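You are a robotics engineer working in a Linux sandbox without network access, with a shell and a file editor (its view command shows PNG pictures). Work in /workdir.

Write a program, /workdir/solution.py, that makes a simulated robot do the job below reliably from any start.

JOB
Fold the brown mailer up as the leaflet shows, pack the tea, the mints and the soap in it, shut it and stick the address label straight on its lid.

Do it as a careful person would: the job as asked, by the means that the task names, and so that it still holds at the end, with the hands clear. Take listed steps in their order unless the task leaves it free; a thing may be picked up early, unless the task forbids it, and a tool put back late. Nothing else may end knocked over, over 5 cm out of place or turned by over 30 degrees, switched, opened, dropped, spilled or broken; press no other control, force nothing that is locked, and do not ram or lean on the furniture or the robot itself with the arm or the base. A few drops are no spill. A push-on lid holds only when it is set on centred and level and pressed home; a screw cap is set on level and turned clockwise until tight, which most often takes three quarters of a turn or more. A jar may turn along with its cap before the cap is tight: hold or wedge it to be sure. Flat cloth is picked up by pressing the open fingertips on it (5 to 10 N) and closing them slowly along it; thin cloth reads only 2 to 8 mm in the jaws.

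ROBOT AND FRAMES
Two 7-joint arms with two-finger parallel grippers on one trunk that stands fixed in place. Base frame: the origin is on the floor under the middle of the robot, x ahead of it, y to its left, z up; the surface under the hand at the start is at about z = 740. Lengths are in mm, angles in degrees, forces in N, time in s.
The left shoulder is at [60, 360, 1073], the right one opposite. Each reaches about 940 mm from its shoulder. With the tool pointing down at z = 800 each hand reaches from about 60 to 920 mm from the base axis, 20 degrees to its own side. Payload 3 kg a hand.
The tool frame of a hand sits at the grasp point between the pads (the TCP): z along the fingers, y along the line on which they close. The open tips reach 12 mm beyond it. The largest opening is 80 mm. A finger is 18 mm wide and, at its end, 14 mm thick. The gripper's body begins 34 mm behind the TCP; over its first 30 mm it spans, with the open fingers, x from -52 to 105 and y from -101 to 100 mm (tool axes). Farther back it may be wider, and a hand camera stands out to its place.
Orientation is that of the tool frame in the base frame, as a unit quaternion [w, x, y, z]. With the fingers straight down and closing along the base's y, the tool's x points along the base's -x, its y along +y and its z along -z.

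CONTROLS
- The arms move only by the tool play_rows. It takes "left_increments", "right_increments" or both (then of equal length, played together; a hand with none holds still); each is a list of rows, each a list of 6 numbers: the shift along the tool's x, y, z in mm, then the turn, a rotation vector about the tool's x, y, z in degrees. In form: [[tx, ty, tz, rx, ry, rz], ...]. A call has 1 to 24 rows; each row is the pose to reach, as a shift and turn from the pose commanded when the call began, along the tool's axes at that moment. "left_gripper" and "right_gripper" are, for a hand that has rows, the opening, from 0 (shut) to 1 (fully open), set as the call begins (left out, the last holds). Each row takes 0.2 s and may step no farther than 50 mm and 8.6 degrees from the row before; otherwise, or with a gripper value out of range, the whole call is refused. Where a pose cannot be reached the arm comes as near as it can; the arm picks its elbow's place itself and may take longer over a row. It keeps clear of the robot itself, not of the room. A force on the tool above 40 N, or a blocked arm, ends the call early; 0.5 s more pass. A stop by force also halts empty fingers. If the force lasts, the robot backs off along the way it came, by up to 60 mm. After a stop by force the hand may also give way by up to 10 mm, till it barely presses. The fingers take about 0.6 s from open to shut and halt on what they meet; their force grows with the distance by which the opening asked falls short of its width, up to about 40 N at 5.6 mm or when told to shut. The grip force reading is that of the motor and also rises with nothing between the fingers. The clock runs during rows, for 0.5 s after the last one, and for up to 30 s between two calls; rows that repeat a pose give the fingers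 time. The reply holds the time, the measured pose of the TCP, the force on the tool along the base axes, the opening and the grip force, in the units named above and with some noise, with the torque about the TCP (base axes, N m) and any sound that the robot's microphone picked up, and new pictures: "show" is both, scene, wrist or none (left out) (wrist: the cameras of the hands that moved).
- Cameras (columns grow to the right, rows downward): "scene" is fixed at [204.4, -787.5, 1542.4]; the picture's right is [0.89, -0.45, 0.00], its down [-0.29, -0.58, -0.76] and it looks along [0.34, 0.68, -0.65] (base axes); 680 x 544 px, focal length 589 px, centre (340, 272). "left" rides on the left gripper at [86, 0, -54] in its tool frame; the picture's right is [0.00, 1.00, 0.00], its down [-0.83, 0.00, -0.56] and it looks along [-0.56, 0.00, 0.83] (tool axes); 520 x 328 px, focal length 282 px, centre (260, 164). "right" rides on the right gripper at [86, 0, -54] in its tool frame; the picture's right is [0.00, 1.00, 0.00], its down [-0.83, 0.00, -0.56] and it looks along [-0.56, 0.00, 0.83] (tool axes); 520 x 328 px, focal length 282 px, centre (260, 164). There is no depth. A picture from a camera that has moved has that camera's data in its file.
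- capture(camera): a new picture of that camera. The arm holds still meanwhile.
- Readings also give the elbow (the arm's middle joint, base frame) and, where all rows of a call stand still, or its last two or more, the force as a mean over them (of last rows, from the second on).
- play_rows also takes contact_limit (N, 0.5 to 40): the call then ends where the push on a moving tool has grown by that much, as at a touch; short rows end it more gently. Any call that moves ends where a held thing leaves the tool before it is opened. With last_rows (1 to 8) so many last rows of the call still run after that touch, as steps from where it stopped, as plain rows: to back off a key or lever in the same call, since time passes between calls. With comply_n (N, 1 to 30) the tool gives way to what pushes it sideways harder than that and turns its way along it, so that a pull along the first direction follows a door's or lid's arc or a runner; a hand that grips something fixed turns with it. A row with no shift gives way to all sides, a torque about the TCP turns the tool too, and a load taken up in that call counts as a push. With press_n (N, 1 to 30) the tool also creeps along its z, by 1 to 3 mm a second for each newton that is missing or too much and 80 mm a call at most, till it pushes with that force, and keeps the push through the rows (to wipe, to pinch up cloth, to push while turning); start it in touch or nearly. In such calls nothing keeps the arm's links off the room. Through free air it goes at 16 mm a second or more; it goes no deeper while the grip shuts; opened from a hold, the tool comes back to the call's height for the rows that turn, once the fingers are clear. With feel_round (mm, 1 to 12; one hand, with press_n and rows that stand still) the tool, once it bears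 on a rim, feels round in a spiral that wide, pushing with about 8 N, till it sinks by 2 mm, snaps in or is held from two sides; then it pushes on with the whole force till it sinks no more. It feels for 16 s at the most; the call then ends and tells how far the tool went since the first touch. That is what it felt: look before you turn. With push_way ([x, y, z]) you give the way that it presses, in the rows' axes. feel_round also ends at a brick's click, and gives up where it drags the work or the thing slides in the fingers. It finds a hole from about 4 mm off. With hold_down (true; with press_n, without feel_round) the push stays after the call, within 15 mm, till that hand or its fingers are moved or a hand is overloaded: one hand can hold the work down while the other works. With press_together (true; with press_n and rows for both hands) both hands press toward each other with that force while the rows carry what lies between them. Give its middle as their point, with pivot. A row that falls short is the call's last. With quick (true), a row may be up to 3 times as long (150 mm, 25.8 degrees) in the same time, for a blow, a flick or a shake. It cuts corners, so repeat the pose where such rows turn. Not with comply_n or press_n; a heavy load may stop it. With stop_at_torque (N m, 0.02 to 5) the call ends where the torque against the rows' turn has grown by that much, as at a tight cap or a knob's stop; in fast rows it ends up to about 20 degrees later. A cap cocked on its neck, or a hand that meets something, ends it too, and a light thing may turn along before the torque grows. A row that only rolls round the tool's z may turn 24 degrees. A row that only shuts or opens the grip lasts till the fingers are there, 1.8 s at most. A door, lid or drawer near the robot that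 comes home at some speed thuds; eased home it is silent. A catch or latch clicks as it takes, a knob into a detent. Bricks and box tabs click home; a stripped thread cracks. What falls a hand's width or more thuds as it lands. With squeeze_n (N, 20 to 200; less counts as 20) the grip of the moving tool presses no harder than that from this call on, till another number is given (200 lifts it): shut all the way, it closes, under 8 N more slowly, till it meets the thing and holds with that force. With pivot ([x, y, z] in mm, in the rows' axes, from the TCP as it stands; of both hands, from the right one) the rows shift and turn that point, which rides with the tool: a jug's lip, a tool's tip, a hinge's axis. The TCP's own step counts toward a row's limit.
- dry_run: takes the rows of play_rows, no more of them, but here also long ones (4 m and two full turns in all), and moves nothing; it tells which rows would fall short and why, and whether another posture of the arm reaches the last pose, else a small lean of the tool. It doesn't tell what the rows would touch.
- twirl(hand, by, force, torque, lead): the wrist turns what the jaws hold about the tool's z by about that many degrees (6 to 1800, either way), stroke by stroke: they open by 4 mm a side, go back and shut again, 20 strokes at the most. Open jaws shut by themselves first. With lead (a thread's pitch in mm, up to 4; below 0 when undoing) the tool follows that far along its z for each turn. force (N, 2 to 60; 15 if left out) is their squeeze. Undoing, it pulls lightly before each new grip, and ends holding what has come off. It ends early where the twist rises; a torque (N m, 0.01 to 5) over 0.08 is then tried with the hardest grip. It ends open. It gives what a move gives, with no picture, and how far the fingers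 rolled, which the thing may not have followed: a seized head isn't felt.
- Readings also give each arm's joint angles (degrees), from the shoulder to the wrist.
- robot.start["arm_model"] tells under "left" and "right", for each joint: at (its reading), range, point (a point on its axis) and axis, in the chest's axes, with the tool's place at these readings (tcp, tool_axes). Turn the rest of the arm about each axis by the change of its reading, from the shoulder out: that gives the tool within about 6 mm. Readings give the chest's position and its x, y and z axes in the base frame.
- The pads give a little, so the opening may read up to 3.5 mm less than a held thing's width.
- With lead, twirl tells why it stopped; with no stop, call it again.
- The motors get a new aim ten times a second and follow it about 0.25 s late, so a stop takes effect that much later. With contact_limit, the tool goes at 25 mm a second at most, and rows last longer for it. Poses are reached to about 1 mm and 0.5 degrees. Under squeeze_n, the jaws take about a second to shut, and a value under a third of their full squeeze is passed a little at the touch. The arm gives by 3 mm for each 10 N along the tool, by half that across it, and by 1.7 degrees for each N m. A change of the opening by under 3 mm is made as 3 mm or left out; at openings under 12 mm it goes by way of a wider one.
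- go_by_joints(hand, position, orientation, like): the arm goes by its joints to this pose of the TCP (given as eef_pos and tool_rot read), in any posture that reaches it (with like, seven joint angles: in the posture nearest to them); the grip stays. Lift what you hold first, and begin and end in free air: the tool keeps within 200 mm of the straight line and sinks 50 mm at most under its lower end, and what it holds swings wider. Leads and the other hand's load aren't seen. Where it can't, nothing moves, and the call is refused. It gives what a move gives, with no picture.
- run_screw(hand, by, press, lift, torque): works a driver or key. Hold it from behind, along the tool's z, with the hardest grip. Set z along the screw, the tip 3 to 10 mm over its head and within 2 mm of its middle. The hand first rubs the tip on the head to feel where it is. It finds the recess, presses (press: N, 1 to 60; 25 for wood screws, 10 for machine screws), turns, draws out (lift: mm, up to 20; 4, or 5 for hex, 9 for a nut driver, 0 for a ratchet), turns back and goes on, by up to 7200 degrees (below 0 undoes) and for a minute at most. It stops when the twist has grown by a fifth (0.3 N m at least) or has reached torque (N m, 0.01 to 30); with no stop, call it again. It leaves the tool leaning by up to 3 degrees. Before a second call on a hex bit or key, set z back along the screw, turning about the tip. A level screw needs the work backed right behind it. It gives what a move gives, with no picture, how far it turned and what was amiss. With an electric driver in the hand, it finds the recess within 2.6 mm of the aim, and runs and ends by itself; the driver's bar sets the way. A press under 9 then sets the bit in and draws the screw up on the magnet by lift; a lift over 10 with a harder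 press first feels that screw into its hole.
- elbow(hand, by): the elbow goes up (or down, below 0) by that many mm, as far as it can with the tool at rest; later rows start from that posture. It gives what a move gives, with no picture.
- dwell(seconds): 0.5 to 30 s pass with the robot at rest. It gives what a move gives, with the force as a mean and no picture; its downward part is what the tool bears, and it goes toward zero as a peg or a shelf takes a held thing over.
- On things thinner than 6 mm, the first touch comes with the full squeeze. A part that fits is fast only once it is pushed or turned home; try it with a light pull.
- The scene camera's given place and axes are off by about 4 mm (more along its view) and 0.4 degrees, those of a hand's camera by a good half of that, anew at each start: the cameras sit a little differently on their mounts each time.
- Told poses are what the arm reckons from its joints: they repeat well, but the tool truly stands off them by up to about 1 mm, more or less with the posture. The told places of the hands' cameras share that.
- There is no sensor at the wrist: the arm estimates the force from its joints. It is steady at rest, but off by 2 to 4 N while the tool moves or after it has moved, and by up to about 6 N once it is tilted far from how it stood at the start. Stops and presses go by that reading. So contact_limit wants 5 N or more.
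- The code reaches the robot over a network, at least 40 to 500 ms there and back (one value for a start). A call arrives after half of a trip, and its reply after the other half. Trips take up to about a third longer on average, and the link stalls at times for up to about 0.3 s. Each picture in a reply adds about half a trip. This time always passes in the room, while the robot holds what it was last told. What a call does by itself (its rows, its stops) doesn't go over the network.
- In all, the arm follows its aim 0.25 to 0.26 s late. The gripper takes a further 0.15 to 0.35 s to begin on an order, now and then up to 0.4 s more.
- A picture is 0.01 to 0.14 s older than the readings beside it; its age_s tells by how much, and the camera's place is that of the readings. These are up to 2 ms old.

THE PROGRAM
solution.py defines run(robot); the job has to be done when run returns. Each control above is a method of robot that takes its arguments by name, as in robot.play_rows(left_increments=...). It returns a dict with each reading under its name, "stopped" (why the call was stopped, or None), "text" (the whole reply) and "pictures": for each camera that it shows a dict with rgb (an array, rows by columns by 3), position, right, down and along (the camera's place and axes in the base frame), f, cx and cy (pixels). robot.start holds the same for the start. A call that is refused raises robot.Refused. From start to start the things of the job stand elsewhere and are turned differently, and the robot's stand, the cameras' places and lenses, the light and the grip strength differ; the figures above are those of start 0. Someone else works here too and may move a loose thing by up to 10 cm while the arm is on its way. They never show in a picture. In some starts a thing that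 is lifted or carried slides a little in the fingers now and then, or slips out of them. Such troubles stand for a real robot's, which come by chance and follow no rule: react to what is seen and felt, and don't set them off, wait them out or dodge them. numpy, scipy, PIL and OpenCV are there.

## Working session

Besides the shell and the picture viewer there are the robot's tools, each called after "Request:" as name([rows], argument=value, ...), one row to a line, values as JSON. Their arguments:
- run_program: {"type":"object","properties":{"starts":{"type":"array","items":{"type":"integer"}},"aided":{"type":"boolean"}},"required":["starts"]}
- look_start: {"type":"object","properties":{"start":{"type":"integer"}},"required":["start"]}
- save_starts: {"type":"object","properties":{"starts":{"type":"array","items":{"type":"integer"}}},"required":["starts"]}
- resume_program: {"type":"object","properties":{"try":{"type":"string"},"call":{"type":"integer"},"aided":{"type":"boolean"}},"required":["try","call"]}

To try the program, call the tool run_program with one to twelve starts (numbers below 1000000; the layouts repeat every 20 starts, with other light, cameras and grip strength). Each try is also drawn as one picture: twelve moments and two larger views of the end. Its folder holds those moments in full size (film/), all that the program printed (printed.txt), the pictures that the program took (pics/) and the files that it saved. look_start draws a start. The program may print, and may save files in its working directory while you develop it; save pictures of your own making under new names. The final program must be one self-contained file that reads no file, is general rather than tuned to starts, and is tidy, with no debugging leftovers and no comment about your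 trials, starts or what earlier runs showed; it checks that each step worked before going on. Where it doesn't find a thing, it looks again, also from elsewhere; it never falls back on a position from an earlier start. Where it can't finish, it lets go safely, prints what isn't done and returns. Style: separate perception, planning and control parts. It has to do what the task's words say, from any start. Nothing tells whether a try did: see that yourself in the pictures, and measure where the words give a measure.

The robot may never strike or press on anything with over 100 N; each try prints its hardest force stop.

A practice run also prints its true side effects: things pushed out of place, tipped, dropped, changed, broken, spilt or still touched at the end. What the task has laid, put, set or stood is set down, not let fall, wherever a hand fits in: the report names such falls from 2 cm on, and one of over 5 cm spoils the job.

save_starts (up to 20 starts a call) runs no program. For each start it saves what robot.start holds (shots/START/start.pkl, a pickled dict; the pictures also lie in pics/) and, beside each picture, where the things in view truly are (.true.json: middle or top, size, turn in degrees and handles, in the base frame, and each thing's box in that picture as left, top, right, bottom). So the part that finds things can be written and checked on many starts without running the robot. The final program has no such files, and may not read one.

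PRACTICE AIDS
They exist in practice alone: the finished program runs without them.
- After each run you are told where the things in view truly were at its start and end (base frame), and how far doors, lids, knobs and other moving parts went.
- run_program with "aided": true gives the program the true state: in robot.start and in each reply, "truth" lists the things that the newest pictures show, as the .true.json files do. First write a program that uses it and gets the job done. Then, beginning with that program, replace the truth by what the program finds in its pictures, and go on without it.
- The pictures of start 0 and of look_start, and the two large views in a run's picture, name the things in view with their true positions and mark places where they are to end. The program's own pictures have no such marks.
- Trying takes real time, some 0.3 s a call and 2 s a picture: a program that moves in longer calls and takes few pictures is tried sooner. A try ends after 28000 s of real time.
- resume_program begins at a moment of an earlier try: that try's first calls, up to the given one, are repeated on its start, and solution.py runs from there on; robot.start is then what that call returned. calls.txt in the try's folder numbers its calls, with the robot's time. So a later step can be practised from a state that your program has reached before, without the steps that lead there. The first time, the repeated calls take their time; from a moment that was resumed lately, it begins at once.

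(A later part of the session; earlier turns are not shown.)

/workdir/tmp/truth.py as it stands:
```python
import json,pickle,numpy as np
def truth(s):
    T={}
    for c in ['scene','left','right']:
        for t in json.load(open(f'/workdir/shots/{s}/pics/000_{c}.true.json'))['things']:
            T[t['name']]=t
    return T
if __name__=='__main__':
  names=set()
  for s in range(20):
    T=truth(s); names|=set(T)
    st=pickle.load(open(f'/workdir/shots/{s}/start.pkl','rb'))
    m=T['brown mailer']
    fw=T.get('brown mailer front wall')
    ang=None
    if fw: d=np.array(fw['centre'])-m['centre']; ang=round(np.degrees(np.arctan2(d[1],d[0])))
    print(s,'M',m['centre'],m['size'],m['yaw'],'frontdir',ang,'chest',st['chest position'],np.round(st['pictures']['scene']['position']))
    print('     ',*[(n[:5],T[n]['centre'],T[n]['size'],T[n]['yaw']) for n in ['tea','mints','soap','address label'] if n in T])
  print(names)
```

```bash
cd /workdir && cat src/10_geometry.py src/20_things.py src/30_perception.py tmp/t1.py
```

```text
"""Folds a mailer, packs three things in it, shuts it and sticks the address label on its lid.

The parts of the file, in order: geometry, models of the things, perception, planning (the arms,
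the hands' paths, where to work), control, and the job. Lengths are in mm, angles in degrees and
forces in N. A pose is a 4 x 4 matrix; a place is (x, y, yaw) on the table.
"""
import copy
import itertools
import math
from collections import namedtuple

import cv2
import numpy as np
from scipy.spatial.transform import Rotation

# ======================================================================================
# Geometry
# ======================================================================================

TABLE = 740.0
HANDS = ('left', 'right')
OTHER = {'left': 'right', 'right': 'left'}
SIDES = (-1, 1)


def vec(*values):
    return np.array(values, float)


def cos_sin(angle):
    return math.cos(math.radians(angle)), math.sin(math.radians(angle))


def wrapped(angle, period=360):
    return (angle + period / 2) % period - period / 2


def rot_x(angle):
    c, s = cos_sin(angle)
    return np.array([[1, 0, 0], [0, c, -s], [0, s, c]])


def rot_y(angle):
    c, s = cos_sin(angle)
    return np.array([[c, 0, s], [0, 1, 0], [-s, 0, c]])


def rot_z(angle):
    c, s = cos_sin(angle)
    return np.array([[c, -s, 0], [s, c, 0], [0, 0, 1]])


def rot_vec(vector):
    return cv2.Rodrigues(np.radians(np.asarray(vector, float)))[0]


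def turn_of(axes):
    return Rotation.from_matrix(axes).as_rotvec(degrees=True)


def pose(point=(0, 0, 0), axes=np.eye(3)):
    matrix = np.eye(4)
    matrix[:3, :3], matrix[:3, 3] = axes, point
    return matrix


def turned_about(point, axes):
    return pose(point - axes @ point, axes)


def frame_of(place):
    return pose((place[0], place[1], TABLE), rot_z(place[2]))


def place_of(frame):
    return vec(frame[0, 3], frame[1, 3], math.degrees(math.atan2(frame[1, 0], frame[0, 0])))


def moved(frame, points):
    return np.asarray(points, float) @ frame[:3, :3].T + frame[:3, 3]


def raised(hand_pose, by):
    return pose((0, 0, by)) @ hand_pose


def at_height(hand_pose, height):
    return raised(hand_pose, height - hand_pose[2, 3])


def backed(hand_pose, by):
    return hand_pose @ pose((0, 0, -by))


def spaced(start, poses, step, turn):
    """The poses after start, with more put between them so that no step or turn is longer than given."""
    result = []
    for goal in poses:
        shift, swing = goal[:3, 3] - start[:3, 3], turn_of(start[:3, :3].T @ goal[:3, :3])
        count = max(1, math.ceil(np.linalg.norm(shift) / step), math.ceil(np.linalg.norm(swing) / turn))
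        result += [pose(start[:3, 3] + shift * i / count, start[:3, :3] @ rot_vec(swing * i / count))
                   for i in range(1, count + 1)]
        start = goal
    return result


def from_table(table, key):
    """The row of a table at the given value of its first column, without that column."""
    columns = np.array(table, float).T
    return [np.interp(key, columns[0], column) for column in columns[1:]]


def box_distance(points, place, size):
    """Distance of points from a box that stands on the table; below 0 inside it."""
    local = moved(np.linalg.inv(frame_of(place)), points)
    beyond = np.stack([abs(local[..., 0]) - size[0] / 2, abs(local[..., 1]) - size[1] / 2,
                       local[..., 2] - size[2]], -1)
    return np.linalg.norm(np.maximum(beyond, 0), axis=-1) + np.minimum(beyond.max(-1), 0)
# ======================================================================================
# Models of the things
# ======================================================================================

# A flat slab; all but the first of a thing hang on a parent by a hinge (point, direction).
Part = namedtuple('Part', 'outline low high colour parent hinge', defaults=(None, None))

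# The mailer's frame: origin under the middle of the base, x along it, y toward the lid.
CARD = 3.0
MID = CARD / 2
HALF_DEPTH = 61.5
WALL_HEIGHT = 65.1
LID_LENGTH = 119.5
SIDE_HINGE = 103.2
EAR_HINGE, EAR_LENGTH = 99.9, 57.6
WING_HINGE, WING_LENGTH = 92.0, 56.0
LID_HINGE = HALF_DEPTH + WALL_HEIGHT
TUCK_HINGE = LID_HINGE + LID_LENGTH
EARS = [('ear', side, end) for end in SIDES for side in SIDES]

ITEM_SIZES = {'tea': (72, 46, 21), 'soap': (70, 48, 21), 'mints': (62, 42, 18)}
FEEDER_SIZE = (120, 118, 75)
LABEL_SIZE = (62, 85)
LABEL_AHEAD = 42.0


def rectangle(x0, x1, y0, y1):
    return np.array([(x0, y0), (x1, y0), (x1, y1), (x0, y1)], float)


def centred(size, y=0):
    return rectangle(-size[0] / 2, size[0] / 2, y - size[1] / 2, y + size[1] / 2)


def mailer_parts():
    def panel(outline, parent=None, hinge=None):
        return Part(np.array(outline, float), 0, CARD, 'card', parent, hinge)

    def both_halves(half):
        return half + [(-x, y) for x, y in reversed(half)]

    parts = {
        'base': panel(centred((2 * SIDE_HINGE, 2 * HALF_DEPTH))),
        'front': panel(both_halves([(5, -118), (10, -126.7), (100, -126.7), (100, -HALF_DEPTH)]),
                       'base', ((0, -HALF_DEPTH), (-1, 0))),
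        'back': panel(rectangle(-100, 100, HALF_DEPTH, LID_HINGE), 'base', ((0, HALF_DEPTH), (1, 0))),
        'lid': panel(rectangle(-WING_HINGE, WING_HINGE, LID_HINGE, TUCK_HINGE), 'back', ((0, LID_HINGE), (1, 0))),
        'tuck': panel(both_halves([(87.3, TUCK_HINGE), (87.3, 285), (82, 298), (68, 304)]),
                      'lid', ((0, TUCK_HINGE), (1, 0))),
    }
    ear = [(EAR_HINGE, 65), (154, 65), (157.5, 68.5), (157.5, 109), (133, 123), (EAR_HINGE, 125)]
    lining = [(238.3, 21), (241, 23), (241, 42), (238.3, 44), (238.3, 56.3), (175, 59)]
    wing = [(WING_HINGE, 129.5), (100, 129.5), (112, 135), (125, 146), (137, 161), (148, 179), (148, 220),
            (WING_HINGE, 239)]
    for side in SIDES:
        def flap(outline, parent, hinge_x):
            return panel(np.array(outline) * (side, 1), parent, ((side * hinge_x, 0), (0, -side)))

        parts['ear', side, -1] = flap(np.array(ear) * (1, -1), 'front', EAR_HINGE)
        parts['ear', side, 1] = flap(ear, 'back', EAR_HINGE)
        parts['wall', side] = flap(rectangle(SIDE_HINGE, 168.3, -63, 63), 'base', SIDE_HINGE)
        parts['rim', side] = flap(rectangle(168.3, 175, -59.3, 59.3), ('wall', side), 168.3)
        parts['lining', side] = flap(lining + [(x, -y) for x, y in reversed(lining)], ('rim', side), 175)
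        parts['wing', side] = flap(wing, 'lid', WING_HINGE)
    return parts


class Thing:
    """Slabs that stand at a place on the table, with the angles of the hinges between them."""

    def __init__(self, parts, place=None):
        self.parts, self.place = parts, place
        self.angles = {}
        self.lies_on = next(iter(parts))

    @property
    def frame(self):
        return frame_of(self.place)

    def like(self, place=None, angles=(), lies_on=None):
        other = copy.copy(self)
        other.place = self.place if place is None else np.array(place, float)
        other.angles = {**self.angles, **dict(angles)}
        other.lies_on = lies_on or self.lies_on
        return other

    def local_frames(self):
        frames = {}
        for name, part in self.parts.items():
            frames[name] = np.eye(4) if part.parent is None else frames[part.parent]
            if self.angles.get(name):
                point, direction = part.hinge
                frames[name] = frames[name] @ turned_about(vec(*point, MID), rot_vec(vec(*direction, 0) * self.angles[name]))
        level = np.linalg.inv(frames[self.lies_on])
        return {name: level @ frame for name, frame in frames.items()}

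    def frames(self):
        frame = self.frame
        return {name: frame @ local for name, local in self.local_frames().items()}

    def outline_points(self, spacing=20):
        """Points along the edges of all slabs, in the thing's own frame."""
        frames = self.local_frames()
        return np.vstack([moved(frames[name], lifted(along_outline(part.outline, spacing)[0], part.high))
                          for name, part in self.parts.items()])


def lifted(points, height):
    return np.c_[points, np.full(len(points), float(height))]


def along_outline(outline, spacing):
    """Points along a polygon, and its direction at each."""
    points, directions = [], []
    for a, b in zip(outline, np.roll(outline, -1, 0)):
        length = np.linalg.norm(b - a)
        count = max(1, round(length / spacing))
        points += [a + (b - a) * (i + 0.5) / count for i in range(count)]
        directions += [(b - a) / length] * count
    return np.array(points), np.array(directions)


def new_item(name):
    return Thing({name: Part(centred(ITEM_SIZES[name]), 0, ITEM_SIZES[name][2], name)})


def new_feeder():
    top = FEEDER_SIZE[2]
    return Thing({'feeder': Part(centred(FEEDER_SIZE), 0, top, 'dark'),
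                  'label': Part(centred(LABEL_SIZE, -LABEL_AHEAD), top, top, 'white')})


def new_label(height):
    return Thing({'label': Part(centred(LABEL_SIZE), height, height, 'white')})
# ======================================================================================
# Perception
# ======================================================================================

# Colours as (ln red/green, ln blue/green), counted from that of the table in the same picture.
TABLE_CHROMA = vec(-0.25, -0.09)
CHROMAS = {'table': (0, 0), 'card': (0.41, -0.13), 'grey': (0.22, 0.15), 'tea': (-0.42, -0.12),
           'mints': (-0.28, 0.55), 'soap': (0.68, 0.32)}
# How far a camera may sit from its told place: shift, then turn, in its own axes.
MOUNT_SPREAD = {'scene': vec(4, 4, 8, 0.4, 0.4, 0.4), 'left': vec(2.5, 2.5, 4, 0.25, 0.25, 0.25),
                'right': vec(2.5, 2.5, 4, 0.25, 0.25, 0.25)}

Fit = namedtuple('Fit', 'thing share doubt')


class View:
    """One picture, sorted into colours. mounts holds the corrections to the cameras' told places."""

    def __init__(self, camera, picture, mounts):
        self.camera, self.mounts = camera, mounts
        self.told = pose(picture['position'], np.array([picture[axis] for axis in ('right', 'down', 'along')]).T)
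        self.focal, self.centre = picture['f'], vec(picture['cx'], picture['cy']) - 0.5
        rgb = cv2.GaussianBlur(np.asarray(picture['rgb'], np.float32), (0, 0), 0.7) + 2
        self.shape = rgb.shape[:2]
        chroma = np.log(rgb[..., ::2] / rgb[..., 1:2])
        table, level = TABLE_CHROMA, 120
        for reach in (0.14, 0.1, 0.07):
            near = np.linalg.norm(chroma[::3, ::3] - table, axis=-1) < reach
            if near.mean() > 0.02:
                table, level = np.median(chroma[::3, ::3][near], 0), np.median(rgb[::3, ::3, 1][near])
        self.chroma, self.light = chroma - table.astype(np.float32), rgb[..., 1] / np.float32(level)
        nearest = np.argmin([((self.chroma - colour) ** 2).sum(-1) for colour in CHROMAS.values()], 0)
        self.colours = {name: (nearest == i) & (self.light > 0.15) for i, name in enumerate(CHROMAS)}
        self.colours['white'] = self.colours['grey'] & (self.light > 1.05)
        self.colours['dark'] = (nearest == list(CHROMAS).index('grey')) & (self.light < 0.75)

    def frame(self, mount=None):
        mount = self.mounts[self.camera] if mount is None else mount
        return self.told @ pose(mount[:3], rot_vec(mount[3:]))

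    def project(self, points, mount=None):
        local = moved(np.linalg.inv(self.frame(mount)), points)
        return self.centre + self.focal * local[..., :2] / np.maximum(local[..., 2:], 1)

    def on_level(self, pixels, height):
        frame = self.frame()
        rays = lifted((pixels - self.centre) / self.focal, 1) @ frame[:3, :3].T
        return frame[:3, 3] + rays * (height - frame[2, 3]) / np.minimum(rays[:, 2:], -1e-3)

    def holds(self, pixels):
        return ((pixels >= 0) & (pixels <= (self.shape[1] - 1, self.shape[0] - 1))).all(-1)

    def read(self, image, pixels):
        """The image at the nearest pixels; 0 outside the picture."""
        inside = self.holds(pixels)
        index = np.where(inside[..., None], pixels + 0.5, 0).astype(int)
        return image[index[..., 1], index[..., 0]] * inside

    def contrast(self, colour):
        """An image that is about 1 on the colour and 0 on what it is told from."""
        if colour == 'white':
            return self.light
        way = np.array(CHROMAS[colour], np.float32)
        return self.chroma @ (way / (way @ way))

    def ground(self, colour):
        """Where the picture shows what a thing of this colour stands out from."""
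        if colour == 'white':
            return self.colours['table'] | self.colours['card'] | self.colours['dark']
        return self.colours['table']

    def evidence(self, colour):
        return self.colours[colour].astype(np.int8) - self.ground(colour)

    def silhouette(self, thing, colour):
        mask = np.zeros(self.shape, np.uint8)
        for name, frame in thing.frames().items():
            part = thing.parts[name]
            if part.colour == colour:
                low, high = (self.project(moved(frame, lifted(part.outline, z))) for z in (part.low, part.high))
                walls = np.stack([low, np.roll(low, 1, 0), np.roll(high, 1, 0), high], 1)
                for face in (low, high, *walls):
                    cv2.fillPoly(mask, [np.round(face.clip(-9999, 9999) * 16).astype(np.int32)], 1, shift=4)
        return mask


def best_place(thing, views, around, reach, yaws, spacing):
    """Coarse search for the place near another at which the thing's slabs fall on their own colours."""
    frames, spots = thing.local_frames(), {}
    for name, part in thing.parts.items():
        low, high = part.outline.min(0), part.outline.max(0)
        axes = [np.linspace(a + 2, b - 2, max(2, round((b - a) / spacing) + 1)) for a, b in zip(low, high)]
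        outline = part.outline.astype(np.float32)
        inner = [p for p in itertools.product(*axes) if cv2.pointPolygonTest(outline, p, False) > 0]
        spots.setdefault(part.colour, []).extend(moved(frames[name], lifted(np.reshape(inner, (-1, 2)), part.high)))
    evidence = [(view, colour, view.evidence(colour)) for view in views for colour in spots]
    steps = np.linspace(-1, 1, 9)
    centre, turn = vec(*around[:2]), abs(yaws[1] - yaws[0])
    for _ in range(4):
        shifts = lifted(centre + reach * np.array(list(itertools.product(steps, steps))), TABLE)
        scores = np.array([sum(view.read(image, view.project(shifts[:, None] + spots[colour] @ rot_z(yaw).T)).sum(1)
                               for view, colour, image in evidence) for yaw in yaws])
        row, column = np.unravel_index(scores.argmax(), scores.shape)
        centre, yaw = shifts[column, :2], yaws[row]
        reach, yaws, turn = reach / 2.5, yaw + turn * steps, turn / 2.5
    return vec(*centre, wrapped(yaw))


def best_angle(thing, views, names, angles):
    """The angle of the named hinges at which the mailer's silhouette explains the pictures best."""
    evidence = [view.evidence('card') for view in views]

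    def score(angle):
        guess = thing.like(angles=dict.fromkeys(names, angle))
        return sum(int(image[view.silhouette(guess, 'card') > 0].sum()) for view, image in zip(views, evidence))
    return float(max(angles, key=score))


def match_edges(thing, view, colour, reach):
    """Where the picture shows the silhouette's edges: (part, its points, normals, pixels found) for each part."""
    mask, contrast = view.silhouette(thing, colour), view.contrast(colour)
    offsets = np.arange(-reach - 2.5, reach + 2.6, 0.5)
    matches = []
    for name, frame in thing.frames().items():
        part = thing.parts[name]
        if part.colour != colour:
            continue
        flat, direction = along_outline(part.outline, 4)
        low, high = (view.project(moved(frame, lifted(flat, z))) for z in (part.low, part.high))
        tangent = view.project(moved(frame, lifted(flat + direction, part.high))) - high
        normal = tangent[:, ::-1] * (1, -1) / (np.linalg.norm(tangent, axis=1, keepdims=True) + 1e-9)
        for way in (normal, -normal):
            upper = ((high - low) * way).sum(1) >= 0
            pixel = np.where(upper[:, None], high, low)
            line = pixel[:, None] + offsets[:, None] * way[:, None]
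            free = view.holds(line).all(1) & (view.read(mask, pixel + 2 * way) + view.read(mask, pixel + 4 * way) == 0)
            free &= view.read(mask, pixel - 3 * way) > 0
            if not free.any():
                continue
            line = line[free].astype(np.float32)
            profile = cv2.remap(contrast, line[..., 0], line[..., 1], cv2.INTER_LINEAR)
            own, ground = view.read(view.colours[colour], line), view.read(view.ground(colour), line)
            drop = np.where(own[:, :-10] & ground[:, 10:], profile[:, 3:-7] - profile[:, 7:-3], 0)
            around = drop.argmax(1)[:, None] + np.arange(11)
            window = np.take_along_axis(profile, around, 1)
            inner, outer = window[:, :2].mean(1, keepdims=True), window[:, -2:].mean(1, keepdims=True)
            cover = ((window - outer) / np.maximum(inner - outer, 0.1)).clip(0, 1).sum(1)
            offset = offsets[around[:, 0]] + 0.5 * (cover - 0.5)
            clear = drop.max(1) > 0.2
            wrong = ~clear & (own.all(1) | ground.all(1))
            points = np.c_[flat, np.where(upper, part.high, part.low)][free]
            found = pixel[free] + np.where(clear, offset, np.nan)[:, None] * way[free]
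            matches.append((name, points[clear | wrong], way[free][clear | wrong], found[clear | wrong]))
    return matches


def fit_edges(thing, views, colour, hinges=(), calibrate=False):
    """Refines the thing's place and named hinges, and the cameras' mounts if asked, by its edges.

    share is the part of the edges in plain sight that lie where the result has them; doubt is how far
    the thing could be off, in mm.
    """
    mounts = views[0].mounts
    cameras = sorted({view.camera for view in views}) if calibrate else []
    own = 3 + len(hinges)
    values = np.r_[thing.place, [thing.angles.get(name, 0) for name in hinges], *[mounts[c] for c in cameras]]
    expected = np.r_[values[:own], np.zeros(6 * len(cameras))]
    spread = np.r_[50, 50, 30, [15] * len(hinges), *[MOUNT_SPREAD[c] for c in cameras]]

    def guess(values):
        return thing.like(values[:3], zip(hinges, values[3:own]))

    def misses(values, matches):
        frames, tried = guess(values).frames(), dict(zip(cameras, values[own:].reshape(-1, 6)))
        return np.concatenate([[]] + [((view.project(moved(frames[name], points), tried.get(view.camera)) - found) * way).sum(1)
                                      for view, (name, points, way, found) in matches])

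    for reach, tolerance in ((9, 5), (6, 2.5), (3, 1.2), (2, 0.8), (2, 0.8)):
        matches = [(view, match) for view in views for match in match_edges(guess(values), view, colour, reach)]
        miss = misses(values, matches)
        seen = ~np.isnan(miss)
        slopes = np.array([misses(values + step, matches) - miss for step in 0.01 * np.eye(len(values))]).T[seen] / 0.01
        change = np.zeros(len(values))
        for _ in range(4):
            weight = 0.25 / (1 + ((miss[seen] + slopes @ change) / tolerance) ** 2) ** 2
            information = slopes.T * weight @ slopes + np.diag(spread ** -2.0)
            change = -np.linalg.solve(information, slopes.T * weight @ miss[seen] + (values - expected) / spread ** 2)
        values = values + change
        mounts.update(zip(cameras, values[own:].reshape(-1, 6)))
    size = np.ptp(thing.outline_points()[:, :2], axis=0).max() / 2
    doubt = np.sqrt(np.diag(np.linalg.inv(information))[:3]) * (1, 1, math.radians(size))
    return Fit(guess(values), np.sum(abs(miss) < 1.5) / max(len(miss), 20), doubt.max())


def colour_centres(views, colour, height, least_area):
    """Middles of the patches of a colour on a level above the table's working area, the largest first."""
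    xs, ys = np.arange(120, 950, 4.0), np.arange(-720, 720, 4.0)
    cells = np.stack(np.meshgrid(xs, ys, [TABLE + height], indexing='ij'), -1)[:, :, 0]
    votes = sum(view.read(view.evidence(colour), view.project(cells)) for view in views)
    mask = cv2.morphologyEx((votes > 0).astype(np.uint8), cv2.MORPH_CLOSE, np.ones((3, 3)))
    mask = cv2.morphologyEx(mask, cv2.MORPH_OPEN, np.ones((4, 4)))
    _, _, stats, centres = cv2.connectedComponentsWithStats(mask)
    areas = stats[1:, cv2.CC_STAT_AREA] * 16
    return [vec(xs[0], ys[0]) + 4 * centres[1 + i, ::-1] for i in np.argsort(-areas) if areas[i] > least_area]
import sys,pickle,time; sys.path+=['/workdir','/workdir/tmp']
from solution import *
from truth import truth
ims=[]
for s in range(20):
    T=truth(s); st=pickle.load(open(f'/workdir/shots/{s}/start.pkl','rb')); mounts={c:np.zeros(6) for c in MOUNT_SPREAD}
    t=time.time(); V=[View(c,p,mounts) for c,p in st['pictures'].items()]; m=Thing(mailer_parts()); t1=time.time()
    C=colour_centres(V,'card',3,20000); out=[]
    for c in C[:2]:
        m.place=best_place(m,V,c,120,np.arange(0,360,10.),28); t2=time.time(); F=fit_edges(m,V,'card',calibrate=True); out.append((F.share,F,m.place))
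    _,F,p0=max(out,key=lambda x:x[0]); tr=T['brown mailer']; tp=vec(*tr['centre'][:2],tr['yaw'])
    print(s,len(C),(p0-tp).round(1),(F.thing.place-tp).round(1),'share %.2f doubt %.1f'%(F.share,F.doubt),'t %.1f %.1f %.1f'%(t1-t,t2-t1,time.time()-t2))
```

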